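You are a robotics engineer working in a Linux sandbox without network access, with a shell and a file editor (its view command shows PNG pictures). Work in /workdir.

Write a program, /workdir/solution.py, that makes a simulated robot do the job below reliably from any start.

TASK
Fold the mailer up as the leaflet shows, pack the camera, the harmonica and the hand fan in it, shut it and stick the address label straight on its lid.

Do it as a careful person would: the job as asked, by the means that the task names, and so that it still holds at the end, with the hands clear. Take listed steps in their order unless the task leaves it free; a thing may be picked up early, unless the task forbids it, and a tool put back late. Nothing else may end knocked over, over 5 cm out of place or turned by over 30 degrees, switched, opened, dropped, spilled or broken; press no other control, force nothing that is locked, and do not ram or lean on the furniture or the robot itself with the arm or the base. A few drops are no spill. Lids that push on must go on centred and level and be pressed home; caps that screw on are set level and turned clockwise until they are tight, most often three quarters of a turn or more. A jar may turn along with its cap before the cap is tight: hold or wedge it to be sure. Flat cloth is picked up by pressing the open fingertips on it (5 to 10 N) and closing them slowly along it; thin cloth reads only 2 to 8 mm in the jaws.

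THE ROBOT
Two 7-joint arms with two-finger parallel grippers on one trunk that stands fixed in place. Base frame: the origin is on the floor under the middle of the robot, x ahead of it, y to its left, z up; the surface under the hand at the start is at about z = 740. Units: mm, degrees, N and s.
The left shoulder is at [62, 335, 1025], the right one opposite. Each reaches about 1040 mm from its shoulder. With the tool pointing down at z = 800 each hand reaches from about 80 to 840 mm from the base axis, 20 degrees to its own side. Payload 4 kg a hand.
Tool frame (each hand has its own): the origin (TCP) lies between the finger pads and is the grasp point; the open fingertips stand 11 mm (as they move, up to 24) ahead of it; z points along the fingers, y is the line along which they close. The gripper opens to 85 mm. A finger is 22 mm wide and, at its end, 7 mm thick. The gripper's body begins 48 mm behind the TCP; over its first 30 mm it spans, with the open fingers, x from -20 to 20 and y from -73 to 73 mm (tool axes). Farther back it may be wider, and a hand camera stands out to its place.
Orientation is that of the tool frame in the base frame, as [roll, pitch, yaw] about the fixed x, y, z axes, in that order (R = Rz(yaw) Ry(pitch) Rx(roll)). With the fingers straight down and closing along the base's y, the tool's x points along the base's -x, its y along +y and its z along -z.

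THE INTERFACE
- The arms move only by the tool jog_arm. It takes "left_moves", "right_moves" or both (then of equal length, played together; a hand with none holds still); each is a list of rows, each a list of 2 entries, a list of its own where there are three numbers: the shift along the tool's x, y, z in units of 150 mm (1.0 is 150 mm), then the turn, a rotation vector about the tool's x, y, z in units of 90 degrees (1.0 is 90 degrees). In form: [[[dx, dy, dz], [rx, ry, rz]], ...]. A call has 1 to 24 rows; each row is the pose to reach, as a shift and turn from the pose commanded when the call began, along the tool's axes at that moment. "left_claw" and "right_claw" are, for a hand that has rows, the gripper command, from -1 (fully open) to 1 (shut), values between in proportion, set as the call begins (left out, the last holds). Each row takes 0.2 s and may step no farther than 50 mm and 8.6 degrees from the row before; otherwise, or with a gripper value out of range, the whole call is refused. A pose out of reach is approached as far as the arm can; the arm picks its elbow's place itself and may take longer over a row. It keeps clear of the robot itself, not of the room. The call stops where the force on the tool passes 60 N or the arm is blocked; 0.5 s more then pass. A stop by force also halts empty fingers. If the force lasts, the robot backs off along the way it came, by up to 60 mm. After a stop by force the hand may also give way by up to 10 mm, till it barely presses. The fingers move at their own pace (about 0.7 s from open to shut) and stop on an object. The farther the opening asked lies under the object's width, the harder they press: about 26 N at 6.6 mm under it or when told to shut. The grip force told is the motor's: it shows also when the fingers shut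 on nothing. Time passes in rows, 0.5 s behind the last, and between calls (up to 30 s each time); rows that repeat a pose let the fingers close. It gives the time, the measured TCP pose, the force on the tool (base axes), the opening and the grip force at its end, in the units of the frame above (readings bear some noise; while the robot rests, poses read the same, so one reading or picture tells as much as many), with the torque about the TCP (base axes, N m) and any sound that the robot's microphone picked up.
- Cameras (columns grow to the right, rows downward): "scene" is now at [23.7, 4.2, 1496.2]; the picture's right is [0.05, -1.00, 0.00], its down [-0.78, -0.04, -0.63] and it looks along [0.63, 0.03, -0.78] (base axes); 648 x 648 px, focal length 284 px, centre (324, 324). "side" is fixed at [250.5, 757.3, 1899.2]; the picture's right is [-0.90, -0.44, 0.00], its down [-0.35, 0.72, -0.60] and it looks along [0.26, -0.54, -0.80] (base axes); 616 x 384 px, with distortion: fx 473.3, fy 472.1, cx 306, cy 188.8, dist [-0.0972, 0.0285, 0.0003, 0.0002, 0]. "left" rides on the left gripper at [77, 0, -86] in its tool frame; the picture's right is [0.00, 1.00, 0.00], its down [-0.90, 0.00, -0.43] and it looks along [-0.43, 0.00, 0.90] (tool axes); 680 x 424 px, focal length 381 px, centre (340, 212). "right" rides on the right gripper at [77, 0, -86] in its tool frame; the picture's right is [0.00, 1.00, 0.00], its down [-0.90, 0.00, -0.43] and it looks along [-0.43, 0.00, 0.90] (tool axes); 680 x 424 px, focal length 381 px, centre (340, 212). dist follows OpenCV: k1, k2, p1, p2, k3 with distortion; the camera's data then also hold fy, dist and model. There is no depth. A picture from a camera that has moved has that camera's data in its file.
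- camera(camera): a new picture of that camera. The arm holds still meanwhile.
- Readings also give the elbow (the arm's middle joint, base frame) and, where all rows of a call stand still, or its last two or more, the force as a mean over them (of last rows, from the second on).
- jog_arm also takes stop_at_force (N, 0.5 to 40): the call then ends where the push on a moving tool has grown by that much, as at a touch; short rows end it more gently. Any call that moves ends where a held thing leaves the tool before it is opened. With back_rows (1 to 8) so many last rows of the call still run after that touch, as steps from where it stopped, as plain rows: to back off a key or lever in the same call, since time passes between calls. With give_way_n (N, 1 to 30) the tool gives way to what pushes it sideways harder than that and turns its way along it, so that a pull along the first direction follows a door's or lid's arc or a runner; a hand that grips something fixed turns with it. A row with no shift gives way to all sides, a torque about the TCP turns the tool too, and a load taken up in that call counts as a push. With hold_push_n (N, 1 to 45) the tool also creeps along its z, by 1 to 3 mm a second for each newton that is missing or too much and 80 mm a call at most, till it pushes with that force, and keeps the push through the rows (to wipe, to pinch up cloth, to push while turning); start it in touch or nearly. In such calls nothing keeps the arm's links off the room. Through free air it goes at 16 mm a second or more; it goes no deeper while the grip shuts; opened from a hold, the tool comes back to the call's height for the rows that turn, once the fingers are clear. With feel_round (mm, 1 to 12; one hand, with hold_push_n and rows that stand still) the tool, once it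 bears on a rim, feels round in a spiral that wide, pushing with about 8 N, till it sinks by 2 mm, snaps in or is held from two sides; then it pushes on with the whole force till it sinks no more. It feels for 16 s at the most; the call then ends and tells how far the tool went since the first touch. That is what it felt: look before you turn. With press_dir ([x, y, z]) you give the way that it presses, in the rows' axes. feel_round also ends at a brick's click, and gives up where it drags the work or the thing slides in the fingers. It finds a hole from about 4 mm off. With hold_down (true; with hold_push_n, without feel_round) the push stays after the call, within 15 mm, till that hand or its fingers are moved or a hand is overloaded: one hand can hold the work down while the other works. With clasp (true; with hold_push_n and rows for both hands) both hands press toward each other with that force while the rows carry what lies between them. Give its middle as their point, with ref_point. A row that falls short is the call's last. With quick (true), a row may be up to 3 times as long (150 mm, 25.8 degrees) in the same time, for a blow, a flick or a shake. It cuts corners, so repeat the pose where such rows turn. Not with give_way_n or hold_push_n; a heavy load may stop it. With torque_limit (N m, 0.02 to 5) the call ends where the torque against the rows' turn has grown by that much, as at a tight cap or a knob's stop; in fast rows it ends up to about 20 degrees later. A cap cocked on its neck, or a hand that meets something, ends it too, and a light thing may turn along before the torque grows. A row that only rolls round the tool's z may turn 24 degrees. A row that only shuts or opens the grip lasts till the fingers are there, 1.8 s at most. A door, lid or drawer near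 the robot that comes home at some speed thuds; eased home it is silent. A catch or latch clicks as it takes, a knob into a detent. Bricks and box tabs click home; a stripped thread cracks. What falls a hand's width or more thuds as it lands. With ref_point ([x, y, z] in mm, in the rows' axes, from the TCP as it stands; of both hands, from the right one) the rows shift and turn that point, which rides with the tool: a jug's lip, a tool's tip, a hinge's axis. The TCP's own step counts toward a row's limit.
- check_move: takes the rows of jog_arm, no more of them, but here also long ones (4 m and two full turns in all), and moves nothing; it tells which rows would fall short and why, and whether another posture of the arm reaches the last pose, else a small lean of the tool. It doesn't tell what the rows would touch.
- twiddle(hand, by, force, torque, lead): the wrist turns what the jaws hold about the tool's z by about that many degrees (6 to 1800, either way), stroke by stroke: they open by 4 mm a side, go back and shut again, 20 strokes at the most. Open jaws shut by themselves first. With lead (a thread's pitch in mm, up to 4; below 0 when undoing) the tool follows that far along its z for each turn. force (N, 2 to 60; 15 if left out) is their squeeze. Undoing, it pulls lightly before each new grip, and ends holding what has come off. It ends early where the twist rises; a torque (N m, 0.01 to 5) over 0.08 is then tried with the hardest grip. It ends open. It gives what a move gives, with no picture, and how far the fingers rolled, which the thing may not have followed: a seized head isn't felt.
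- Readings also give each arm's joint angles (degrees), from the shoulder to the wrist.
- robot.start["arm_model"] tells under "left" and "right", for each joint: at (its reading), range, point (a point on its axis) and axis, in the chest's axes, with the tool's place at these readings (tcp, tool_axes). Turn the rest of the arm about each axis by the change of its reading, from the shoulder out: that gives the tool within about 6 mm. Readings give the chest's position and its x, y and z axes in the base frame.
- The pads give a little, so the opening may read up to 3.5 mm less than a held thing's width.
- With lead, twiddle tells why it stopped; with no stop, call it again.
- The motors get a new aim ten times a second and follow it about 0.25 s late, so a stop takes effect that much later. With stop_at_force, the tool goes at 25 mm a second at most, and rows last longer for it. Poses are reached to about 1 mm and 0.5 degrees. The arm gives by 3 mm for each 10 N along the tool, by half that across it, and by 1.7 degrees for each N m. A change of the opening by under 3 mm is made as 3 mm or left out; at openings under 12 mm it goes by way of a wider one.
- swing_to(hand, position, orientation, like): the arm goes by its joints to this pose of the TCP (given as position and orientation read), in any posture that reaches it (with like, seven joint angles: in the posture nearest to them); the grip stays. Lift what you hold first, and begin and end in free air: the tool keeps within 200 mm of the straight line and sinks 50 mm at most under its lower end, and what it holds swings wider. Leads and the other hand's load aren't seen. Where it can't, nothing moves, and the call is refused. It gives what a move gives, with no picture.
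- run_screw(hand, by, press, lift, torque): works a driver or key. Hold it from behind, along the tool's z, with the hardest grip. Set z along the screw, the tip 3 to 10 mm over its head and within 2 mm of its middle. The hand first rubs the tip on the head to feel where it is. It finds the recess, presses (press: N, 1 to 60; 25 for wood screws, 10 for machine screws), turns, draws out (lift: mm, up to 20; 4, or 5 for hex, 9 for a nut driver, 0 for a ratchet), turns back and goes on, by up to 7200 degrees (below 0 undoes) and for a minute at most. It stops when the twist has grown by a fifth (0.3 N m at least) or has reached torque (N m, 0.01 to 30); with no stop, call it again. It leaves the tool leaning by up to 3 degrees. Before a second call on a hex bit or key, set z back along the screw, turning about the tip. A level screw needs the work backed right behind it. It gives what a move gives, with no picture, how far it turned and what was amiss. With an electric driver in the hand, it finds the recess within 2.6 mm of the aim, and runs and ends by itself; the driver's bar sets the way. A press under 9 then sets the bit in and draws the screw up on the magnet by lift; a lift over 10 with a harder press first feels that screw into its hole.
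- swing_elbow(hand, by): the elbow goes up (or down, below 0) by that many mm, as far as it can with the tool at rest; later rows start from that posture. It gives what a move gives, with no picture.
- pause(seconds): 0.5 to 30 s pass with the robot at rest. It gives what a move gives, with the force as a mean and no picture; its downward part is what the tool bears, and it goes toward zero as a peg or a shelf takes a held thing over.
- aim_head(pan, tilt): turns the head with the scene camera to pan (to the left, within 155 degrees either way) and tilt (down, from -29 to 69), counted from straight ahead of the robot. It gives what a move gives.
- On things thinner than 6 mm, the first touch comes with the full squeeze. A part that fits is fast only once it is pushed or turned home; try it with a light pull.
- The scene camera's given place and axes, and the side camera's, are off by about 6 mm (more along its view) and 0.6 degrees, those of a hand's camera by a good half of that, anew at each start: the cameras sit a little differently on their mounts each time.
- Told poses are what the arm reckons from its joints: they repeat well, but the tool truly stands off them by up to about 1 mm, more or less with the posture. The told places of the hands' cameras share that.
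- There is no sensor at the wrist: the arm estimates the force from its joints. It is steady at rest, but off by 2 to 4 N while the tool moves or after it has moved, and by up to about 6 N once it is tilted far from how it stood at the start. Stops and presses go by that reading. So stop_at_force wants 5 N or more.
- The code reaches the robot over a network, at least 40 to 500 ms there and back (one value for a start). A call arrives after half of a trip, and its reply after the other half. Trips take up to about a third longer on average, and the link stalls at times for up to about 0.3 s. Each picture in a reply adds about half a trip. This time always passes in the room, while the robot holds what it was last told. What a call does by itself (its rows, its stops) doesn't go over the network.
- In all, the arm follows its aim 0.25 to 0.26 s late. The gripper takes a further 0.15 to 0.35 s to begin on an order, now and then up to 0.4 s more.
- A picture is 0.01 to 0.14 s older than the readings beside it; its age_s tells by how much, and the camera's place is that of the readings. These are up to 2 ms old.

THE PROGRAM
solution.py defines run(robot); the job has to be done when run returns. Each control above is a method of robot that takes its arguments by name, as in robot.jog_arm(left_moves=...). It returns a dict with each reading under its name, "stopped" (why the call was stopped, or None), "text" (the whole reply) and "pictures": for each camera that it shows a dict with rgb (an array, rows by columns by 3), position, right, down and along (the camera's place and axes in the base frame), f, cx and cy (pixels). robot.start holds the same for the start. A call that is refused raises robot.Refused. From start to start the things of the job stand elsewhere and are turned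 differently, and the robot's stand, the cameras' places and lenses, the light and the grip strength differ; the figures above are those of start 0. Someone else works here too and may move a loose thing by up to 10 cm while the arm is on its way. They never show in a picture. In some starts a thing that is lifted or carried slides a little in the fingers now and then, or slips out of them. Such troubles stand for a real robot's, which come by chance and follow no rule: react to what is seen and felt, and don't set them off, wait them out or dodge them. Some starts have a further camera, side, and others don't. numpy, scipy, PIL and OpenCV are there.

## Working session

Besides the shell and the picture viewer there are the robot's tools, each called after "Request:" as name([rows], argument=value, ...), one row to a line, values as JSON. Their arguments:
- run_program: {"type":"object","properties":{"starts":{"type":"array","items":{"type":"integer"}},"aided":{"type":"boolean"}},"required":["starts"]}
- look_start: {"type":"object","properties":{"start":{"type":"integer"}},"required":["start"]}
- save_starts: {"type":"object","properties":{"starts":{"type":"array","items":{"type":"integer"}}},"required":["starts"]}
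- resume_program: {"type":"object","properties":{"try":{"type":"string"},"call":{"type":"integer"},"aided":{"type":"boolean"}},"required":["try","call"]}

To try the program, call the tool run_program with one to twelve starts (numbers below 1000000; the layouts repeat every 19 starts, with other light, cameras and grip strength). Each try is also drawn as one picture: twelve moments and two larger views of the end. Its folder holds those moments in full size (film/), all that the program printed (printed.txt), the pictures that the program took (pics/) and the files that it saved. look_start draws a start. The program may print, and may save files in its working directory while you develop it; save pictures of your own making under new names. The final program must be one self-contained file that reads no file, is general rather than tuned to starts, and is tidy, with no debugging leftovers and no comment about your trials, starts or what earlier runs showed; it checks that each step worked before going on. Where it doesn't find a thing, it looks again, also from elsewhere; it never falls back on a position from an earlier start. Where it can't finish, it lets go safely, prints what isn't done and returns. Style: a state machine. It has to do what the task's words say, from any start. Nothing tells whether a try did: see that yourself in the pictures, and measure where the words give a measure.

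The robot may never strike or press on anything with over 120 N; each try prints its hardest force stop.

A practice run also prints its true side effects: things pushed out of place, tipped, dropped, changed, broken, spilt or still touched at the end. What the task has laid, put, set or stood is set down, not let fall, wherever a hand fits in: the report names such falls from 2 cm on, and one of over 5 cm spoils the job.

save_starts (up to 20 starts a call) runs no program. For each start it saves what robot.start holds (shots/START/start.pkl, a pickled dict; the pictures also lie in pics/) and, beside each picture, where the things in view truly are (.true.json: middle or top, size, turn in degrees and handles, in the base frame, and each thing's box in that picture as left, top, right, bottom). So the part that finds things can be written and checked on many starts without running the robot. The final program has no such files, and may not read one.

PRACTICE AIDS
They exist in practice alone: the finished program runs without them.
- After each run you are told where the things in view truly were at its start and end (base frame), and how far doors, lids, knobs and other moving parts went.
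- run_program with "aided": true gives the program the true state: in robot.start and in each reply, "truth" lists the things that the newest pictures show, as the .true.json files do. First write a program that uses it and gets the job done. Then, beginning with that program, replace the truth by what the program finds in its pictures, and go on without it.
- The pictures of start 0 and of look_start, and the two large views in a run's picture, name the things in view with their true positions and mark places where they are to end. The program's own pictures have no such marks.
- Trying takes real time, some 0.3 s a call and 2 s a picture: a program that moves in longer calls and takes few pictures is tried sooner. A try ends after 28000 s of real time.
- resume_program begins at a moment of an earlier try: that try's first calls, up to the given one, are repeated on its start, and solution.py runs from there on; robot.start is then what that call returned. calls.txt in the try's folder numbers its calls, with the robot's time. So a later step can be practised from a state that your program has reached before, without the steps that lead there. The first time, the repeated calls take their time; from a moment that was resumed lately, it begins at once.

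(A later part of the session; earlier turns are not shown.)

```bash
cd /workdir && cat src/b_arms.py && cat dev/hooks.py
```

```text
# ---------------------------------------------------------------------------------------------------- moving

class Arms:
    """Moves the two hands, named by their side, through poses (position, axes) in the base frame."""

    def __init__(self, robot):
        self.robot = robot
        self.reading = robot.start
        self.aim = {side: self.pose(side) for side in HAND}
        self.heard = ""

    def read(self, side, what):
        return np.array(self.reading[f"{HAND[side]}_{what}"], float)

    def pose(self, side):
        axes = Rotation.from_euler("xyz", self.read(side, "orientation"), degrees=True).as_matrix()
        return self.read(side, "position"), axes

    def force(self, side):
        return self.read(side, "contact_force")

    def opening(self, side):
        return float(self.read(side, "grip_width"))

    def call(self, control, **arguments):
        try:
            reply = getattr(self.robot, control)(**arguments)
        except self.robot.Refused as refusal:
            self.aim = {side: self.pose(side) for side in HAND}
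            raise Trouble(f"{control} was refused: {refusal}") from refusal
        self.reading = {**self.reading, **reply}
        self.heard += " ".join(re.findall(r"heard:.*", reply["text"]))
        return reply

    def steps(self, side, way, step, swing):
        poses = []
        start, axes = self.aim[side]
        for goal, goal_axes in way:
            spin = spin_between(axes, goal_axes)
            count = max(1, math.ceil(max(np.linalg.norm(goal - start) / step, np.linalg.norm(spin) / swing) - 1e-6))
            poses += [(start + (goal - start) * i / count, axes @ turn(spin * i / count)) for i in range(1, count + 1)]
            start, axes = goal, goal_axes
        return poses

    def rows(self, side, poses):
        start, axes = self.aim[side]
        return [[((p - start) @ axes / 150).tolist(), (spin_between(axes, r) / 90).tolist()] for p, r in poses]

    def move(self, ways, grips=None, step=45.0, swing=8.4, carrying=False, **options):
        """Plays each hand's poses, together, and tells whether a touch that was asked for ended them early."""
        grips = dict(grips or {})
        ways = {side: ways.get(side) or [self.aim[side]] for side in {*ways, *grips}}
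        setbacks = 0
        while ways:
            if setbacks > 3:
                raise Trouble("a hand could not reach its pose")
            paths = {side: self.steps(side, way, step, swing) for side, way in ways.items()}
            length = min(24, max(map(len, paths.values())))
            order = {HAND[side] + "_moves": self.rows(side, (path + path[-1:] * length)[:length])
                     for side, path in paths.items()}
            order.update({HAND[side] + "_claw": max(-1.0, 1 - width / 42.5) for side, width in grips.items()})
            grips = {}
            stopped = self.call("jog_arm", **order, **options)["stopped"]
            if stopped:
                self.aim = {side: self.pose(side) for side in HAND}
                if "left the tool" in stopped and not carrying:
                    row = int(re.search(r"row (\d+)", stopped + " row 1").group(1))
                    ways = {side: path[row - 1:] or path[-1:] for side, path in paths.items()}
                    setbacks += 1
                    continue
                if "stop_at_force" in options and "left the tool" not in stopped:
                    return True
                raise Trouble(stopped)
            self.aim.update({side: path[:length][-1] for side, path in paths.items()})
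            short = [side for side in paths if self.fell_short(side)]
            self.aim.update({side: self.pose(side) for side in short})
            setbacks += bool(short)
            ways = {side: path[length:] or path[-1:] for side, path in paths.items() if path[length:] or side in short}
        return False

    def fell_short(self, side):
        (position, axes), (aim, aim_axes) = self.pose(side), self.aim[side]
        load = np.linalg.norm(self.force(side))
        twist = np.linalg.norm(spin_between(axes, aim_axes))
        return np.linalg.norm(position - aim) > 5 + 0.8 * load or twist > 3 + 0.15 * load

    def go(self, side, *poses, grip=None, **options):
        return self.move({side: list(poses)}, {} if grip is None else {side: grip}, **options)

    def grip(self, side, width):
        self.go(side, grip=width)
        return self.opening(side)

    def back_off(self, side, distance, **options):
        self.go(side, backed(self.aim[side], distance), **options)

    def lift(self, side, height, **options):
        self.go(side, raised(self.aim[side], height), **options)

    def route(self, side, goal, height):
        """Up to a height over the table, across while turning, and down to the goal."""
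        start, axes = self.aim[side]
        a, b = (np.array([p[0], p[1], max(p[2], TABLE + height)]) for p in (start, goal[0]))
        (yaw_a, tilt_a), (yaw_b, tilt_b) = split_attitude(axes, side), split_attitude(goal[1], side)
        spin = math.hypot(yaw_b - yaw_a, np.linalg.norm(tilt_b - tilt_a))
        count = max(1, math.ceil(max(np.linalg.norm(b - a) / 44, spin / 8)))
        way = [(a + (b - a) * k, turn(tilt_a + (tilt_b - tilt_a) * k) @ attitude(yaw_a + (yaw_b - yaw_a) * k))
               for k in np.linspace(0, 1, count + 1)]
        return way + [goal]

    def travel(self, goals, height, grips=None, **options):
        self.move({side: self.route(side, goal, height) for side, goal in goals.items()}, grips, **options)

    def wait(self, seconds):
        self.call("pause", seconds=seconds)



# ---- development hooks
import json,pickle
MOCK='MOCK' in globals()
LOG=None if MOCK else open('log.jsonl','w')
SH={'mailer ':'','left ':'L','right ':'R','front ':'f','back ':'b','inner wall':'in','outer wall':'out','wall top':'top','lid wing':'wing','tuck flap':'tuck'}
KEY={'mailer front wall':'front','mailer back wall':'back','mailer lid':'lid','mailer tuck flap':'flap'}
for _s,_n in HAND.items():
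    for _k,_v in {'front ear':'front_ear','back ear':'back_ear','lid wing':'wing','outer wall':'outer','wall top':'top','inner wall':'inner'}.items(): KEY[f'mailer {_n} {_k}']=(_v,_s)
TRUE={}; CALLS=[0]
_call=Arms.call
def _logged(self,control,**k):
    r=_call(self,control,**k); CALLS[0]+=1
    if control!='camera': TRUE.clear()
    TRUE.update({t['name']:t for t in r.get('truth',[])})
    if LOG:
        LOG.write(json.dumps({'n':CALLS[0],'control':control,'camera':k.get('camera'),**{a:b for a,b in r.items() if a not in('pictures','arm_model','text')},'heard':re.findall(r"heard:.*",r['text']),'short':re.findall(r".*short by.*",r['text']),
            'pos':r['pictures'][k['camera']]['position'] if control=='camera' else None},default=lambda o:o.tolist())+'\n'); LOG.flush()
    return r
Arms.call=_logged
def short(k): return k if isinstance(k,str) else 'RL'[k[1]>0]+k[0].replace('_ear','E').replace('front','f').replace('back','b')
def compare(m):
    o=[]
    if 'mailer' in TRUE:
        t=TRUE['mailer']; o.append('err %.0f %.0f %.0f'%(m['x']-t['centre'][0],m['y']-t['centre'][1],wrap(m['yaw']-t['yaw']-90)))
    for k in FOLDS:
        t=[TRUE[n]['now'] for n in KEY if KEY[n]==k and n in TRUE]
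        if t and abs(t[0]-m[k])>3: o.append('%s=%.0f(%.0f)'%(short(k),m[k],t[0]))
        elif abs(m[k])>4 and abs(m[k]-90)>4: o.append('%s=%.0f'%(short(k),m[k]))
    return '[%.0f %.0f %.1f] '%(m['x'],m['y'],m['yaw'])+' '.join(o)
```

```bash
cd /workdir && cat src/c_eyes.py
```

```text
# ---------------------------------------------------------------------------------------------------- seeing

CAMERAS = ("scene", "left", "right")
# The map of the table that pictures are laid on: the size of a cell, the first cell's place, and cells along x and y.
CELL, MAP_CORNER, MAP_SIZE = 4.0, np.array([100.0, -760.0]), (250, 380)


def ramp(values, low, high):
    return np.clip((values - low) / (high - low), 0, 1).astype(np.float32)


def sample(layer, pixels):
    """A layer's values at an array of pixels; nothing (NaN) outside of it."""
    pixels = pixels.astype(np.float32)
    return cv2.remap(layer, pixels[..., 0], pixels[..., 1], cv2.INTER_LINEAR, borderValue=math.nan)


def cover(shape, parts):
    """The mask that convex parts cover, each given by its corners in pixels."""
    mask = np.zeros(shape, np.float32)
    for corners in parts:
        cv2.fillConvexPoly(mask, cv2.convexHull(np.rint(np.clip(corners, -9e3, 9e3) * 16).astype(np.int32)), 1, shift=4)
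    return mask


def map_cells(points):
    """The places of points on the map, as column and row."""
    return ((points[..., :2] - MAP_CORNER) / CELL)[..., ::-1]


def map_points(height):
    rows, columns = np.indices(MAP_SIZE)
    return np.dstack([MAP_CORNER[0] + CELL * rows, MAP_CORNER[1] + CELL * columns, np.full(MAP_SIZE, TABLE + height)])


def best_match(evidence, shape, yaws, rim):
    """The score and place of a shape that covers the most evidence on the map, with the least of it round about."""
    best = (-math.inf, None)
    half = int((np.linalg.norm(np.vstack(shape({"x": 0, "y": 0, "yaw": 0}))[:, :2], axis=1).max() + rim) / CELL) + 2
    padded = cv2.copyMakeBorder(np.nan_to_num(evidence), *[half] * 4, cv2.BORDER_CONSTANT, value=0)
    for yaw in yaws:
        inner = cover((2 * half + 1,) * 2, [part[:, 1::-1] / CELL + half for part in shape({"x": 0, "y": 0, "yaw": yaw})])
        ring = cv2.dilate(inner, cv2.getStructuringElement(cv2.MORPH_ELLIPSE, (2 * int(rim / CELL) + 1,) * 2)) - inner
        scores = cv2.matchTemplate(padded, inner / inner.sum() - ring / ring.sum(), cv2.TM_CCORR) / 2
        _, score, _, (column, row) = cv2.minMaxLoc(scores)
        if score > best[0]:
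            best = score, {"x": MAP_CORNER[0] + CELL * row, "y": MAP_CORNER[1] + CELL * column, "yaw": float(yaw)}
    return best


class View:
    """A picture, sorted by colour into layers from 0 to 1."""

    def __init__(self, camera, picture):
        self.camera = camera
        self.position = np.array(picture["position"], float)
        self.axes = np.column_stack([picture[name] for name in ("right", "down", "along")])
        self.focal, self.centre = picture["f"], np.array([picture["cx"], picture["cy"]]) - 0.5
        rgb = cv2.GaussianBlur(np.asarray(picture["rgb"], np.float32), (0, 0), 0.7) + 4
        green, blue = np.log(rgb[..., 1] / rgb[..., 0]), np.log(rgb[..., 2] / rgb[..., 1])
        teal = (green > 0.14) & (np.abs(blue) < 0.22)
        tint = (np.median(green[teal]), np.median(blue[teal])) if teal.mean() > 0.02 else (0.27, -0.06)
        green, blue = green - tint[0], blue - tint[1]
        self.size = green.shape
        self.table = ramp(green, -0.27, -0.03) * ramp(blue, 0.35, 0.2)
        self.card = ramp(green, -0.28, -0.38) * ramp(blue, -0.08, -0.18)
        self.white = ramp(green, -0.08, -0.2) * ramp(blue, -0.2, -0.08) * ramp(rgb.min(axis=2), 70, 130)
        self.other = 1 - self.table
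        # For each kind of thing, a layer that falls across its rim and one that confirms it just within.
        self.rims = {"card": (ramp(green, 0, -0.44), self.card),
                     "item": (self.other, self.other),
                     "label": (self.white, self.white)}

    def hide(self, mask):
        """Keeps the masked pixels from being taken for an item."""
        self.other[mask > 0] = math.nan

    def project(self, points, mounts):
        error = np.array([mounts[self.camera, k] for k in range(6)])
        seen = ((points - self.position) @ self.axes - error[:3]) @ turn(error[3:])
        return self.centre + self.focal * seen[..., :2] / np.maximum(seen[..., 2:], 1.0)

    def rim_points(self, parts):
        """Points along the outline of convex parts in pixels: weights on the parts' corners, and outward normals."""
        pixels, weights, normals, start = np.vstack(parts), [], [], 0
        for corners in parts:
            hull = start + cv2.convexHull(corners.astype(np.float32), returnPoints=False)[:, 0]
            start += len(corners)
            for a, b in zip(hull, np.roll(hull, -1)):
                along = pixels[b] - pixels[a]
                count = min(60, int(np.linalg.norm(along) / 4))
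                for share in (np.arange(count) + 0.5) / max(count, 1):
                    weights.append(np.zeros(len(pixels)))
                    weights[-1][[a, b]] = 1 - share, share
                    normals.append(np.array([along[1], -along[0]]) / np.linalg.norm(along))
        weights, normals = np.reshape(weights, (-1, len(pixels))), np.reshape(normals, (-1, 2))
        if not len(weights):
            return weights, normals
        beyond = (weights @ pixels)[:, None] + normals[:, None] * [[2.0], [4.5]]
        free = sample(cover(self.size, parts), beyond).max(axis=1) < 0.5
        return weights[free], normals[free]

    def rim_gaps(self, kind, points, normals, reach):
        """How many pixels outside of each point a rim of that kind is seen; NaN where there is none."""
        offsets = np.arange(-int(reach) - 4, int(reach) + 5.0)
        falling, within = (sample(layer, points[:, None] + normals[:, None] * offsets[:, None]) for layer in self.rims[kind])
        falling, within = (np.lib.stride_tricks.sliding_window_view(p, 9, axis=1) for p in (falling, within))
        high, low = falling[..., 1:3].mean(axis=2), falling[..., 6:8].mean(axis=2)
        usable = (high - low > 0.55) & (low < 0.25) & (within[..., :3].max(axis=2) > 0.6)
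        merit = np.where(usable, falling[..., 3] - falling[..., 5] - 0.4 * np.abs(offsets[4:-4]) / reach, -9)
        pick = np.arange(len(points)), merit.argmax(axis=1)
        shares = np.clip((falling[pick][:, 2:7] - low[pick][:, None]) / np.maximum(high - low, 0.1)[pick][:, None], 0, 1)
        return np.where(usable[pick], offsets[4:-4][pick[1]] + shares.sum(axis=1) - 2.5, math.nan)


class Eyes:
    """Takes pictures and fits shapes to them. A thing is a dict of the values that its shape depends on."""

    def __init__(self, arms):
        self.arms = arms
        self.mounts = {(camera, k): 0.0 for camera in CAMERAS for k in range(6)}

    def view(self, camera):
        view = View(camera, self.arms.call("camera", camera=camera)["pictures"][camera])
        for side in HAND:
            if HAND[side] == camera:
                view.hide(self.silhouette(view, finger_shape(self.arms.pose(side), self.arms.opening(side))))
        return view

    def silhouette(self, view, parts):
        return cover(view.size, [view.project(part, self.mounts) for part in parts])

    def on_map(self, view, layer, height):
        return sample(layer, view.project(map_points(height), self.mounts))

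    def fit(self, views, kind, shape, thing, spreads, reaches=(14, 9, 6, 4, 3, 3)):
        """Adjusts the values named in spreads till the shape's outline lies on the rims in the views.

        Gives the thing and the share of its outline that was found. The cameras' mounts may be among the values."""
        values, names = {**self.mounts, **thing}, list(spreads)
        first = np.array([values[name] for name in names], float)
        prior = np.diag([spreads[name] ** -2.0 for name in names])
        now, found = first.copy(), 0.0
        for reach in reaches:
            values.update(zip(names, now))
            parts = shape(values)
            trials = [{**values, name: values[name] + 0.05} for name in names]
            moved = [np.vstack(parts if name in self.mounts else shape(trial)) for name, trial in zip(names, trials)]
            matrix, vector, hits = prior.copy(), prior @ (first - now), [0.0]
            for view in views:
                projected = [view.project(part, values) for part in parts]
                weights, normals = view.rim_points(projected)
                if not len(weights):
                    continue
                pixels = np.vstack(projected)
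                scale = view.focal / np.linalg.norm(np.vstack(parts).mean(axis=0) - view.position)
                gaps = view.rim_gaps(kind, weights @ pixels, normals, reach * scale + 1)
                seen, noise = np.isfinite(gaps), math.hypot(0.5, scale)
                slopes = np.array([(weights @ (view.project(corners, trial) - pixels) * normals).sum(axis=1) / 0.05
                                   for corners, trial in zip(moved, trials)])[:, seen]
                trust = 1 / (1 + (gaps[seen] / (noise * reach / 3)) ** 2) / noise ** 2
                matrix += slopes * trust @ slopes.T
                vector += slopes * trust @ gaps[seen]
                hits += list(np.abs(gaps) < 2 * noise)
            now += np.linalg.solve(matrix, vector)
            found = float(np.mean(hits))
        values.update(zip(names, now))
        self.mounts = {name: values[name] for name in self.mounts}
        return {name: values[name] for name in thing}, found

    def find_blank(self, view):
        """The flat mailer, or None."""
        flat = dict.fromkeys(FOLDS, 0.0)
        evidence = self.on_map(view, 2 * view.card - 1, 0)
        score, place = best_match(evidence, lambda thing: mailer_shape({**flat, **thing}), range(-180, 180, 4), 24)
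        if score < 0.5:
            return None
        return self.fit([view], "card", mailer_shape, {**flat, **place}, {"x": 10, "y": 10, "yaw": 4})[0]

    def bare_table(self, view, parts):
        """The cells of the map where the table is bare, or would be without these parts."""
        table = np.nan_to_num(self.on_map(view, view.table, 0)) > 0.5
        top = cover(MAP_SIZE, [np.argwhere(cv2.erode(np.uint8(table), np.ones((5, 5))))[:, ::-1]]) > 0
        hidden = self.on_map(view, cv2.dilate(self.silhouette(view, parts), np.ones((7, 7))), 0) > 0
        return table | hidden & top

    def find_label(self, view):
        """The label on its feeder, or None. All of it is white but for its print and a band along its far edge."""
        white = np.nan_to_num(self.on_map(view, view.white, FEEDER_TOP))
        evidence = 2 * cv2.morphologyEx(white, cv2.MORPH_CLOSE, np.ones((7, 7))) - 1
        plain = cuboid(LABEL[0] - 20, LABEL[1], 0, 0) - [10, 0, 0]
        score, place = best_match(evidence, lambda thing: [Frame.of(thing).place(plain)], range(-75, 76, 3), 20)
        if score < 0.7:
            return None
        shape = block_shape(*LABEL, FEEDER_TOP, FEEDER_TOP)
        return self.fit([view], "label", shape, place, {"x": 8, "y": 8, "yaw": 4}, (8, 6, 4, 3, 3))[0]

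    def likeness(self, view, parts):
        """From 0 to 1: how well the parts cover something that has bare table all round it."""
        inner = self.silhouette(view, parts)
        width = max(2, int(8 * view.focal / np.linalg.norm(parts[0][0] - view.position)))
        ring = cv2.dilate(inner, cv2.getStructuringElement(cv2.MORPH_ELLIPSE, (2 * width + 1,) * 2)) - inner
        seen = [view.other[(mask > 0) & np.isfinite(view.other)] for mask in (inner, ring)]
        return float(seen[0].mean() - seen[1].mean()) if min(map(len, seen)) > 0.4 * ring.sum() > 0 else 0.0

    def find_item(self, view, name):
        """An item lying on the table, or None."""
        length, width, height = ITEMS[name]
        evidence = np.nan_to_num(self.on_map(view, 2 * view.other - 1, height / 2))
        shape, best = item_shape(name), (0.8, None)
        for _ in range(4):
            score, place = best_match(evidence, block_shape(length + 6, width + 6, 0, 0), range(-90, 90, 6), 14)
            if score < 0.35:
                break
            place = self.fit([view], "item", shape, place, {"x": 8, "y": 8, "yaw": 6}, (10, 6, 4, 3, 3))[0]
            best = max(best, (self.likeness(view, shape(place)), place), key=lambda entry: entry[0])
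            evidence *= 1 - cover(MAP_SIZE, [map_cells(block_shape(length + 20, width + 20, 0, 0)(place)[0])])
        return best[1]

    def calibrate(self, views, mailer):
        """Finds how the cameras sit on their mounts, from views of the flat mailer, and gives its true place."""
        spreads = {name: 4.0 if name[1] < 3 else 0.4 for name in self.mounts}
        spreads.update({name: 1.7 * spread for name, spread in spreads.items() if name[0] == "scene"})
        spreads.update(x=30, y=30, yaw=5)
        return self.fit(views, "card", mailer_shape, mailer, spreads, (30, 24, 18, 12, 8, 5, 4, 3, 3))

    def follow(self, views, mailer, worked):
        """The mailer's place and angles now. The creases that were worked are searched over their whole range."""
        evidence = [view.card - view.table for view in views]
        areas = [(np.linalg.norm(Frame.of(mailer).origin - view.position) / view.focal) ** 2 for view in views]

        def merit(trial):
            parts = mailer_shape(trial)
            seen = sum(area * (layer * self.silhouette(view, parts)).sum()
                       for view, layer, area in zip(views, evidence, areas))
            return seen / len(views) - 4 * sum(abs(trial[name] - mailer[name]) for name in worked)

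        best = mailer
        for size in (16, 8, 4):
            for name in worked:
                angles = [best[name], *range(-60 if name in ("lid", "flap") else 0, 125, 8)]
                best = max(({**best, name: angle} for angle in angles), key=merit)
            for _ in range(8):
                steps = [("x", size), ("y", size), ("yaw", size / 2)]
                trials = [best] + [{**best, name: best[name] + sign * step} for name, step in steps for sign in (-1, 1)]
                best = max(trials, key=merit)
                if best is trials[0]:
                    break
        spreads = {"x": 10, "y": 10, "yaw": 5, **{name: 3 if name in worked else 0.7 for name in FOLDS}}
        return self.fit(views, "card", mailer_shape, best, spreads)
```

```bash
cd /workdir && cat src/d_poses.py
```

```text
# ---------------------------------------------------------------------------------------------------- poses
# Each takes the mailer's frame, mirrored for the right hand.

def pinch_front(box, v, angle, depth=27, lean=0):
    """Fingers on both faces of the front wall, which stands at an angle."""
    return box.swung(box.pose((-64, v, 69 - depth), 90, lean, 90), (-64, v, CARD / 2), (0, angle - 90, 0))


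def under_front(box, angle, radius, lean, opening=38, up=0, height=0):
    """The open hand's near finger against the front wall's underside, so far up from its tip."""
    point = outside("front", -64 - radius, 35, front=angle)[0]
    return box.pose(point + height * UP, 90, lean, 180, (0, opening / 2, tip_reach(opening) - up))


def behind_lid(box, angle, v=99):
    """Fingertips under the lid's wing, with the back wall at an angle."""
    radius, lean, toward = (np.interp(angle, [17, 40, 60, 90, 112, 140], row) for row in (
        [130, 130, 126, 120, 120, 120], [74, 76, 72, 60, 52, 40], [90, 82, 72, 65, 60, 60]))
    return box.touch(outside("back", 64 + radius, v, back=angle), 90, lean, toward)


def behind_front(box, angle, radius=57):
    spot = outside("front", -64 - radius, 35, front=angle)
    return box.touch(spot, 270, np.interp(angle, [70, 150], [20, 15]), 180)


def behind_front_ear(box, angle):
    return box.touch(outside("front_ear", -102, 144, front=90, front_ear=angle), 0, 15, 90)


def behind_back_ear(box, wall, angle, gap=0):
    """Fingertips behind the ear of the back wall, which stands at an angle and gives way a little."""
    spot = outside("back_ear", 100, 144, back=wall - np.interp(angle, [0, 40], [0, 6]), back_ear=angle)
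    return box.touch(spot, 0, 55, np.interp(angle, [60, 150], [88, 112]), gap)


def behind_side(box, angle, yaw=90):
    """Fingertips behind the three panels of a side wall, which stand in line at an angle."""
    spot = outside("inner", -20 * angle / 90, 225, outer=angle)
    return box.touch(spot, yaw, np.interp(angle, [35, 55, 90], [56, 58, 30]), np.interp(angle, [40, 90], [90, 105]))


def pinch_lid(box, depth=26, **angles):
    """Fingers on both faces of the lid's upper corner."""
    way = np.array([cos(55), sin(55), 0])
    tip = np.array([254, 90, CARD / 2]) - depth * way
    tip, wrist, camera = folded("lid", [tip, tip + way, tip + [way[1], -way[0], 0]], angles)
    return box.pinch(tip, wrist - tip, camera - tip)


def pinch_flap(box, lid, flap=0, depth=28):
    """Fingers on both faces of the tuck flap, with the back wall upright."""
    way = np.array([cos(25), sin(25), 0])
    tip = np.array([320 - depth, 35, CARD / 2])
    angles = {"back": 90, "lid": lid, "flap": flap}
    tip, wrist, camera = folded("flap", [tip, tip + way, tip + [way[1], -way[0], 0]], angles)
    return box.pinch(tip, wrist - tip, camera - tip)


def pinch_tab(frame, point, slope, slant):
    """Fingers on both faces of the label's near edge, which slopes up toward the robot.

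    At a slant of 90 they lie along that edge, from the left; at 180 they come straight at it."""
    to_tab, to_left = np.array([-cos(slope), 0, sin(slope)]), np.array([0.0, 1.0, 0.0])
    return frame.pinch(point, sin(slant) * to_left - cos(slant) * to_tab, sin(slant) * to_tab + cos(slant) * to_left)


def wrist_of(pose):
    return backed(pose, 309.5)[0]


def shoulder_of(side):
    return np.array([62.0, 335.0 * side, 1025.0])


def over(side, point, yaw, opening):
    """Fingertips at a point in the base frame, pointing down or leaning as little as the arm's reach asks for."""
    toward = azimuth(shoulder_of(side) - point)
    for lean in range(0, 45, 2):
        pose = ROOM.pose(ROOM.local(point), yaw, lean, toward, (0, 0, tip_reach(opening)))
        if np.linalg.norm(wrist_of(pose) - shoulder_of(side)) < 700:
            break
    return pose


# ---------------------------------------------------------------------------------------------------- planning

# Where the left hand goes lower than the feeder's top while the box is folded, in the mailer's frame.
LOW_HAND = [(-122, 130), (-108, 260), (-55, 285), (0, 322), (112, 313), (135, 298), (147, 205), (119, 130)]


def along_outline(corners, spacing=20):
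    corners = np.array(corners, float)[:, :2]
    ends = zip(corners, np.roll(corners, -1, axis=0))
    return np.pad(np.vstack([np.linspace(a, b, 2 + int(math.dist(a, b) / spacing)) for a, b in ends]), ((0, 0), (0, 1)))


def room_map(free):
    """How far each cell of the map lies inside the free area; negative outside of it."""
    within, without = (cv2.distanceTransform(np.uint8(mask), cv2.DIST_L2, 5) for mask in (free, ~free))
    return CELL * (within - without)


def room_by(thing, length, width, points, shift=0):
    """How far points keep from a thing's footprint, whose middle may lie ahead of the thing's place."""
    gaps = np.abs(Frame.of(thing).local(points)[:, :2] - [shift, 0]) - [length / 2, width / 2]
    return np.min(np.linalg.norm(np.maximum(gaps, 0), axis=1) + np.minimum(gaps.max(axis=1), 0))


def room_by_feeder(label, points):
    return room_by(label, 140, 120, points, shift=27)


def sheet_points():
    """Points round the panels that stay on the table while the mailer is slid by its front wall."""
    half = np.vstack([along_outline(OUTLINES[panel]) for panel in ("flap", "wing", "back_ear", "outer", "inner")])
    return np.vstack([half, half * [1, -1, 1]])


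def sliding_way(mailer, spot):
    return [{name: mailer[name] + share * (spot[name] - mailer[name]) for name in spot} for share in np.linspace(1, 0.1, 7)]


def in_the_way(items, mailer, spot):
    """The names of the items that the mailer would meet on its way to a spot."""
    sheet = sheet_points()
    swept = np.vstack([Frame.of(place).place(sheet) for place in sliding_way(mailer, spot)])
    return [name for name, item in items.items() if room_by(item, *ITEMS[name][:2], swept) < 6]


def choose_spot(bare, mailer, label, items):
    """The place to fold the mailer on: room for the sheet and its way there, and both wrists within reach."""
    table_room, sheet, low_hand = room_map(bare), sheet_points(), along_outline(LOW_HAND)
    left, right = ROOM, ROOM.mirrored(RIGHT)
    poses = [(LEFT, pinch_front(left, 35, 132)), (LEFT, pinch_front(left, 35, 68)), (RIGHT, behind_front(right, 50, 62)),
             (RIGHT, behind_lid(right, 17, 180)), (RIGHT, behind_lid(right, 48, 200)), (RIGHT, behind_lid(right, 142)),
             (RIGHT, pinch_lid(right, -25, back=60)), (RIGHT, pinch_lid(right, back=90, lid=-41))]
    poses += [(box.side, behind_back_ear(box, 65, angle)) for box in (left, right) for angle in (0, 150)]
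    wrists, shoulders = ROOM.local([wrist_of(pose) for _, pose in poses]), [shoulder_of(side) for side, _ in poses]

    def room(place):
        return np.nan_to_num(sample(table_room, map_cells(Frame.of(place).place(sheet))[None])).min()

    def cost(spot):
        spans = np.linalg.norm(Frame.of(spot).place(wrists) - shoulders, axis=1)
        total = 2 * max(0, spans.max() - 710) + 2 * max(0, 265 - spans.min()) + 3 * max(0, 14 - room(spot))
        total += 2 * max(0, 14 - room_by_feeder(label, Frame.of(spot).place(low_hand)))
        return total + 0.06 * math.hypot(spot["x"] - 455, spot["y"]) + 0.4 * abs(spot["yaw"])

    def way_cost(spot):
        squeeze = min(6, room(mailer)) - min(map(room, sliding_way(mailer, spot)))
        return 3 * max(0, squeeze) + 7 * len(in_the_way(items, mailer, spot))

    spots = [{"x": float(x), "y": float(y), "yaw": float(yaw)}
             for x in range(390, 521, 6) for y in range(-170, 71, 10) for yaw in range(-30, 16, 5)]
    return min(sorted(spots, key=cost)[:400], key=lambda spot: cost(spot) + way_cost(spot))


def free_place(bare, mailer, spot, items, name):
    """The nearest place for an item that is clear of the other items and of the mailer's way."""
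    parts = [part for place in [mailer, *sliding_way(mailer, spot)] for part in mailer_shape({**mailer, **place})]
    parts += [block_shape(*ITEMS[other][:2], 0, 0)(item)[0] for other, item in items.items() if other != name]
    room = room_map(bare & (cover(MAP_SIZE, [map_cells(part) for part in parts]) == 0))
    points = map_points(0)[..., :2]
    costs = np.linalg.norm(points - [items[name]["x"], items[name]["y"]], axis=2)
    costs += 20 * np.maximum(0, ITEMS[name][0] / 2 + 35 - room) + 20 * np.maximum(0, points[..., 0] - 700)
    return points[np.unravel_index(costs.argmin(), MAP_SIZE)]


def closing_spot(spot, label):
    """The place to pack and shut the box on: straight ahead of the robot, as far as the feeder allows."""
    outline = along_outline(cuboid(180, 216, 0, 0)[[0, 2, 6, 4]])
    spots = [{"x": max(462.0, spot["x"] - 15), "y": float(y), "yaw": 0.0} for y in range(10, -61, -10)]
    return next((spot for spot in spots if room_by_feeder(label, Frame.of(spot).place(outline)) > 25), spots[-1])
```

```bash
cd /workdir && sed -n 1,340p src/e_job.py
```

```text
# ---------------------------------------------------------------------------------------------------- the job

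HOME_JOINTS = [5.0, 30.0, -30.0, 75.0, 15.0, 80.0, 145.0]
# Where each item goes in the box: u, v, the height that it rests on, and the yaw of its length.
PACKING = {"camera": (3, 24, CARD, 0), "harmonica": (3, -33, CARD, 0), "hand fan": (-8, 0, CARD + 20, 90)}


def require(condition, complaint):
    if not condition:
        raise Trouble(complaint)


def apart(thing, other, period=360):
    """How far two places lie apart, with a degree counting as a millimetre."""
    return math.hypot(thing["x"] - other["x"], thing["y"] - other["y"], wrap(thing["yaw"] - other["yaw"], period))


class Job:
    """What is known of the things, and the action of each state."""

    def __init__(self, robot):
        self.arms = Arms(robot)
        self.eyes = Eyes(self.arms)
        self.mailer = self.label = self.spot = self.bare = self.hold = None
        self.items = {}
        self.holding = {}

    # ---- looking and holding

    def box(self, side=LEFT):
        return Frame.of(self.mailer, side)

    def park(self, *sides, height=150):
        """Takes hands to their places beside the mailer, from where their cameras see it."""
        goals = {side: Frame(self.mailer["x"], self.mailer["y"], 0, side).pose((-25, 215, 300), 0, 40, 90) for side in sides}
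        away = {side: goal for side, goal in goals.items() if np.linalg.norm(goal[0] - self.arms.aim[side][0]) > 30}
        if away:
            self.arms.travel(away, height, dict.fromkeys(away, 0))

    def look(self, expected=None, hands=None):
        """Brings the mailer's place up to date, and the angles of creases that were worked since the last look."""
        expected = expected or {}
        hands = [side for side in HAND if side not in self.holding] if hands is None else hands
        self.park(*hands)
        views = [self.eyes.view(camera) for camera in ("scene", *(HAND[side] for side in hands))]
        self.mailer, _ = self.eyes.follow(views, {**self.mailer, **expected}, list(expected))

    def pinch(self, side, what):
        width = self.arms.grip(side, 0)
        self.holding[side] = what
        require(1.5 < width < 5.5, f"the {what} is not in the fingers")

    def let_go(self, side, opening=45):
        if self.holding.pop(side, None):
            self.arms.grip(side, opening)
            self.arms.back_off(side, 70)

    def hold_front(self, side, lean=15):
        """Pinches the front wall upright with that hand, which keeps the mailer from sliding."""
        if self.holding.get(side) == "front wall":
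            return
        if self.holding.get(-side) == "front wall":
            self.let_go(-side)
            self.look()
        box, v, angle = self.box(side), 55 - (lean - 15) * 0.3, self.mailer["front"]
        self.arms.travel({side: pinch_front(box, v, angle, -10, lean)}, 110, {side: 40})
        self.arms.go(side, pinch_front(box, v, angle, 27, lean), step=15)
        self.pinch(side, "front wall")
        self.arms.go(side, pinch_front(box, v, 90, 27, lean), step=12, swing=5)
        self.mailer["front"] = 90.0

    def press(self, side, u, v, yaw, lean, toward, depth=8, drag=(0, 0, 0)):
        """Holds the flat mailer down with the fingertips, and takes the sideways strain out of the arm."""
        arms, box = self.arms, self.box(side)
        above, near, down = (box.pose((u, v, z), yaw, lean, toward) for z in (40, 12, -depth))
        arms.travel({side: above}, 100, {side: 0})
        arms.go(side, near, down, step=6)
        strain = (arms.force(side) - box.way(drag)) * [1, 1, 0]
        arms.go(side, (down[0] + 0.5 * strain, down[1]), step=4)
        self.holding[side] = "base"

    def release(self, side):
        self.holding.pop(side)
        self.arms.lift(side, 25, step=12)
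        self.arms.back_off(side, 50)

    def slide(self, side, spot):
        """Slides the mailer by the pinched front wall."""
        arms, box, goal = self.arms, self.box(), Frame.of(spot)
        position, axes = arms.aim[side]
        held = goal.place(box.local(position)), goal.axes @ box.axes.T @ axes
        arms.go(side, raised(arms.aim[side], 3), raised(held, 3), held, step=12, swing=3)
        self.mailer.update(spot)

    # ---- getting ready

    def clear_view(self):
        """Takes both hands out to the sides, with the wrists in the posture that the job needs."""
        arms = self.arms
        for side in (RIGHT, LEFT):
            aside = ROOM.mirrored(side).pose((440, 470, 300))
            if arms.read(side, "joint angles")[6] < 0:
                arms.call("swing_to", hand=HAND[side], position=aside[0].tolist(), orientation=[180, 0, 180], like=HOME_JOINTS)
                arms.aim[side] = arms.pose(side)
            else:
                arms.travel({side: aside}, 300)

    def search(self, find, sides):
        """Looks over the table with the hands' cameras, place by place, till something is found."""
        for side in sides:
            for x, y in ((430, 330), (640, 330), (430, 120), (640, 120), (430, 520), (640, 520), (300, 330)):
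                self.arms.travel({side: over(side, np.array([x, side * y, TABLE + 300]), 0, 85)}, 300, {side: 85})
                thing = find(self.eyes.view(HAND[side]))
                if thing:
                    return thing
            self.arms.travel({side: ROOM.mirrored(side).pose((440, 470, 300))}, 300)
        return None

    def survey(self):
        """Finds the mailer, calibrates the cameras on it, and finds the label and the items."""
        arms, eyes = self.arms, self.eyes
        self.clear_view()
        views = [eyes.view("scene")]
        mailer = eyes.find_blank(views[0]) or self.search(eyes.find_blank, HAND)
        require(mailer, "the mailer was not found")
        x, y, _ = Frame.of(mailer).place((60, 0, 0))
        for point, yaw, toward in (((60, 200, 320), 170, 130), ((-60, 200, 320), 0, 90)):
            goals = {side: Frame(min(x, 560), y, 0, side).pose(point, yaw, 35, toward) for side in HAND}
            arms.travel(goals, 300, dict.fromkeys(HAND, 0))
            views += [eyes.view(HAND[side]) for side in HAND]
        self.mailer, found = eyes.calibrate(views, mailer)
        require(found > 0.4, "the views of the mailer do not agree")
        self.label = eyes.find_label(views[0]) or self.search(eyes.find_label, [LEFT])
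        require(self.label, "the label was not found")
        self.search(self.spy_items, [RIGHT])
        parts = [item_shape(name)(item)[0] for name, item in self.items.items()]
        self.bare = eyes.bare_table(views[0], parts + mailer_shape(self.mailer))

    def spy_items(self, view):
        """Notes the items that a view shows, and tells whether all are known."""
        found = {name: self.eyes.find_item(view, name) for name in ITEMS if name not in self.items}
        self.items.update({name: item for name, item in found.items() if item})
        return len(self.items) == len(ITEMS)

    def make_room(self):
        """Picks the spot to fold the mailer on, and sets aside the items that are in its way."""
        arms = self.arms
        self.spot = choose_spot(self.bare, self.mailer, self.label, self.items)
        for name in in_the_way(self.items, self.mailer, self.spot):
            grasp = self.pick(name)
            x, y = free_place(self.bare, self.mailer, self.spot, self.items, name)
            goal = grasp[0] + [x - self.items[name]["x"], y - self.items[name]["y"], 0], grasp[1]
            arms.go(RIGHT, raised(grasp, 35), raised(goal, 35), step=25, carrying=True)
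            self.set_down(name, goal, 30)
            arms.lift(RIGHT, 100)
            self.items[name].update(x=x, y=y)

    # ---- folding the box

    def raise_front(self):
        """Scoops up the front wall, slides the mailer to its spot by it, and creases it."""
        arms = self.arms
        if self.mailer["front"] > 55:
            self.hold_front(LEFT, lean=0)
        else:
            self.gather_front()
        self.park(RIGHT)
        self.slide(LEFT, self.spot)
        self.look({"front": 90.0})
        require(apart(self.mailer, self.spot) < 25, "the mailer did not follow the hand")
        box, held = self.box(), arms.aim[LEFT]
        angles = [*range(97, 133, 7), *range(124, 67, -8)]
        arms.go(LEFT, *(box.swung(held, (-64, 0, CARD / 2), (0, angle - 90, 0)) for angle in angles))
        self.mailer["front"] = 68.0

    def gather_front(self):
        """Gets a finger under the front wall and leads it up into the jaws, while the other hand holds the base."""
        arms = self.arms
        for _ in range(3):
            box, toward = self.box(), 90 - max(0, -self.mailer["yaw"])
            arms.travel({RIGHT: box.mirrored(RIGHT).pose((35, -20, 40), toward + 90, 42, toward),
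                         LEFT: under_front(box, 0, 73, 6.5, height=45)}, 120, {LEFT: 38, RIGHT: 0})
            seen = self.mailer["front"] < 10 and self.eyes.find_blank(self.eyes.view("scene"))
            if not seen or apart(seen, self.mailer) < 6:
                break
            self.mailer = seen
            self.look()
        self.press(RIGHT, 35, -20, toward + 90, 42, toward, depth=12, drag=(5, 0, 0))
        angle = self.mailer["front"]
        if angle < 10:
            arms.go(LEFT, *(under_front(box, 0, 73, 6.5, height=height) for height in (6, -4)), step=6)
            arms.go(LEFT, under_front(box, 0, 55.5, 6.5, height=-4), *(under_front(box, a, 55.5, 6.5) for a in (0, 6)), step=3)
            scoop = ((14, 55.5, 7), (22, 56, 9), (30, 57, 11), (38, 58, 12), (46, 59, 12))
            arms.go(LEFT, *(under_front(box, *key) for key in scoop), step=5)
            arms.go(LEFT, under_front(box, 34, 70, 12), under_front(box, 26, 80, 12), step=15)
            angle = 17
        arms.grip(LEFT, 60)
        lead = [(angle - 2, 76, 12)] + [(a, np.interp(a, [25, 55], [61, 65]), np.interp(a, [30, 55], [12, 3]))
                                        for a in np.linspace(angle - 2, 55, 5)]
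        arms.go(LEFT, *(under_front(box, *key, 60, 15) for key in lead), pinch_front(box, 35, 90), step=6)
        self.pinch(LEFT, "front wall")
        self.mailer["front"] = 90.0
        self.release(RIGHT)
        arms.back_off(RIGHT, 100)

    def raise_back(self):
        """Tips the mailer to get a finger under the lid, and bends the back wall up by the lid."""
        arms = self.arms
        angle = max(17, self.mailer["back"] - 8)
        if angle == 17:
            self.hold_front(LEFT, lean=0)
            box, held = self.box(), arms.aim[LEFT]
            tipped = [box.swung(held, (0, 247, 0), (-roll, 0, 0)) for roll in (5, 10, 14)]
            arms.go(LEFT, *tipped, step=15)
            arms.travel({RIGHT: behind_lid(self.box(RIGHT), angle, 180)}, 120, {RIGHT: 0})
            arms.go(RIGHT, behind_lid(self.box(RIGHT), angle), step=20)
            arms.go(LEFT, *tipped[1::-1], held, step=12)
            self.let_go(LEFT, 40)
            self.press(LEFT, -10, 20, 0, 22, 140)
            self.look({"back": 17.0}, hands=[])
            box = self.box(RIGHT)
            arms.go(RIGHT, *(behind_lid(box, a) for a in [*range(24, 105, 8), *range(98, 25, -8)]))
            self.release(LEFT)
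            angle = 26
        else:
            self.let_go(LEFT)
            arms.travel({RIGHT: behind_lid(self.box(RIGHT), angle, 200)}, 120, {RIGHT: 0})
            arms.go(RIGHT, behind_lid(self.box(RIGHT), angle), step=20)
        self.press(LEFT, -5, 182, 25, 35, 90)
        self.look({"back": angle + 15}, hands=[])
        box = self.box(RIGHT)
        arms.go(RIGHT, *(behind_lid(box, a) for a in [*np.arange(angle + 6, 105, 8), *np.linspace(110, 142, 6)]))
        arms.wait(2.5)
        arms.go(RIGHT, *(behind_lid(box, a) for a in range(134, 49, -6)), behind_lid(box, 48, 200))
        self.release(LEFT)
        self.look({"back": 65.0, "front": 68.0})
        require(self.mailer["back"] > 55, "the back wall does not stay up")

    def set_front(self):
        """Bends the front wall far over, so that it springs back to upright."""
        arms = self.arms
        self.press(LEFT, 28, 0, 0, 40, 95)
        self.look(hands=[])
        box = self.box(RIGHT)
        start = min(50, self.mailer["front"] - 15)
        arms.travel({RIGHT: box.pose((-90, 190, 130), 180, 10, 120)}, 130, {RIGHT: 0})
        arms.travel({RIGHT: behind_front(box, start, 62)}, 130)
        arms.go(RIGHT, *(behind_front(box, angle) for angle in [*np.arange(start + 12, 143, 8), *range(145, 175, 3)]))
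        arms.wait(2)
        arms.go(RIGHT, *(behind_front(box, angle) for angle in range(166, 75, -6)), behind_front(box, 76, 110))
        self.release(LEFT)
        arms.travel({RIGHT: box.pose((-40, 260, 150), 120, 30, 90)}, 150)
        self.look({"front": 90.0})
        require(self.mailer["front"] > 78, "the front wall does not stay up")

    def fold_ears(self, side):
        """Folds that side's two ears far over, so that they spring back to square."""
        arms = self.arms
        self.hold_front(-side)
        box, wall = self.box(side), self.mailer["back"]
        if self.mailer["back_ear", side] < 60:
            arms.travel({side: backed(behind_back_ear(box, wall, 0, 18), 45)}, 150, {side: 0})
            arms.go(side, behind_back_ear(box, wall, 0, 18), step=20)
            arms.go(side, *(behind_back_ear(box, wall, angle) for angle in [*range(0, 151, 10), *range(138, 50, -12)]),
                    behind_back_ear(box, wall, 54, 25))
        if self.mailer["front_ear", side] < 60:
            arms.travel({side: behind_front_ear(box, -60)}, 100, {side: 0})
            arms.go(side, *(behind_front_ear(box, angle) for angle in range(-50, 171, 11)))
            arms.wait(2)
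            arms.go(side, *(behind_front_ear(box, angle) for angle in range(160, 60, -10)))
            arms.lift(side, 70)
        self.look({("back_ear", side): 80.0, ("front_ear", side): 90.0})
        require(min(self.mailer["back_ear", side], self.mailer["front_ear", side]) > 60, "an ear does not stay in")

    def raise_side(self, side):
        """Tips the mailer to get a finger under that side's wall, and bends it up."""
        arms = self.arms
        self.hold_front(-side)
        box, held = self.box(side), arms.aim[-side]
        pivot = 247 if self.mailer["outer", -side] < 15 else 104
        roll = math.degrees(math.asin(118 / (pivot + 247)))
        end = (pivot + 247) * cos(roll) - pivot
        tipped = [box.swung(held, (0, -pivot, 0), (roll * share, 0, 0)) for share in (0.25, 0.5, 0.75, 1)]
        arms.travel({side: box.pose((0, end + 50, 140), 90, 55, 90)}, 150, {side: 0})
        arms.go(-side, *tipped, step=15, swing=4)
        arms.go(side, box.pose((0, end + 22, 76), 90, 55, 90), box.pose((0, end - 22, 60), 90, 55, 90), step=20)
        arms.move({-side: [*tipped[2::-1], held], side: [behind_side(box, 35)]}, step=8, swing=3)
        arms.go(side, *(behind_side(box, angle) for angle in range(40, 91, 5)))
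        arms.wait(1)
        arms.go(side, *(behind_side(box, angle) for angle in range(82, 33, -8)))
        arms.back_off(side, 60)
        self.look({("outer", side): 44.0})
        require(self.mailer["outer", side] > 36, "a side wall does not stay up")

    def hold_lid(self, side):
        """Pinches the lid and pulls the back wall upright by it, pressing the mailer on the table."""
        arms = self.arms
        self.hold_front(-side)
        box, wall = self.box(side), self.mailer["back"]
        resting = {"back": wall, "lid": self.mailer["lid"]}

        def held(angle, sink=0):
            return raised(pinch_lid(box, back=angle, lid=min(0, 82 - angle)), -sink)

        arms.travel({side: pinch_lid(box, -25, **resting)}, 200, {side: 60})
        arms.go(side, pinch_lid(box, **resting), step=15)
        self.pinch(side, "lid")
        arms.go(side, *(held(angle) for angle in np.linspace(wall, 95, 7)))
        for sink in range(4, 13, 2):
            arms.go(side, held(95, sink))
            if arms.force(side)[2] > 18:
                break
        arms.go(side, held(101, sink), step=3)
        self.mailer.update(back=90.0, lid=-8.0)
        self.let_go(-side)

    def lock_side(self, side):
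        """Rolls that side's inner wall in till its tabs click home; the first while the back wall is held upright."""
        arms = self.arms
        if self.mailer["inner", -side] < 70:
            if side in self.holding or self.holding.get(-side) != "lid":
                self.hold_lid(-side)
        else:
            self.hold_front(-side, lean=38)
            if self.holding.get(side) == "lid":
                arms.go(side, *(pinch_lid(self.box(side), back=90, lid=lid) for lid in (-20, -27, -34, -41, -34, -26, -20)))
                self.let_go(side, 60)
        self.look({"lid": -12.0, "back": 90.0})
        self.roll_in(side)
        self.look({("outer", side): 90.0, ("top", side): 90.0, ("inner", side): 90.0})
        require(min(self.mailer[panel, side] for panel in ("outer", "top", "inner")) > 70, "an inner wall is not locked")
        self.mailer.update({(panel, side): 90.0 for panel in ("outer", "top", "inner", "front_ear", "back_ear")})

    def roll_in(self, side):
        arms, box = self.arms, self.box(side)

        def behind(bend):
            spot = outside("inner", -20, 179.2 + np.interp(bend, [0, 90], [49, 46]), outer=91, top=bend / 2, inner=bend / 2)
            lean, toward = np.interp(bend, [20, 60], [17, 8]), np.interp(bend, [20, 60], [115, 180])
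            return box.pose(spot[0], 0, lean, toward, (0, -35.3, tip_reach(56)))
```

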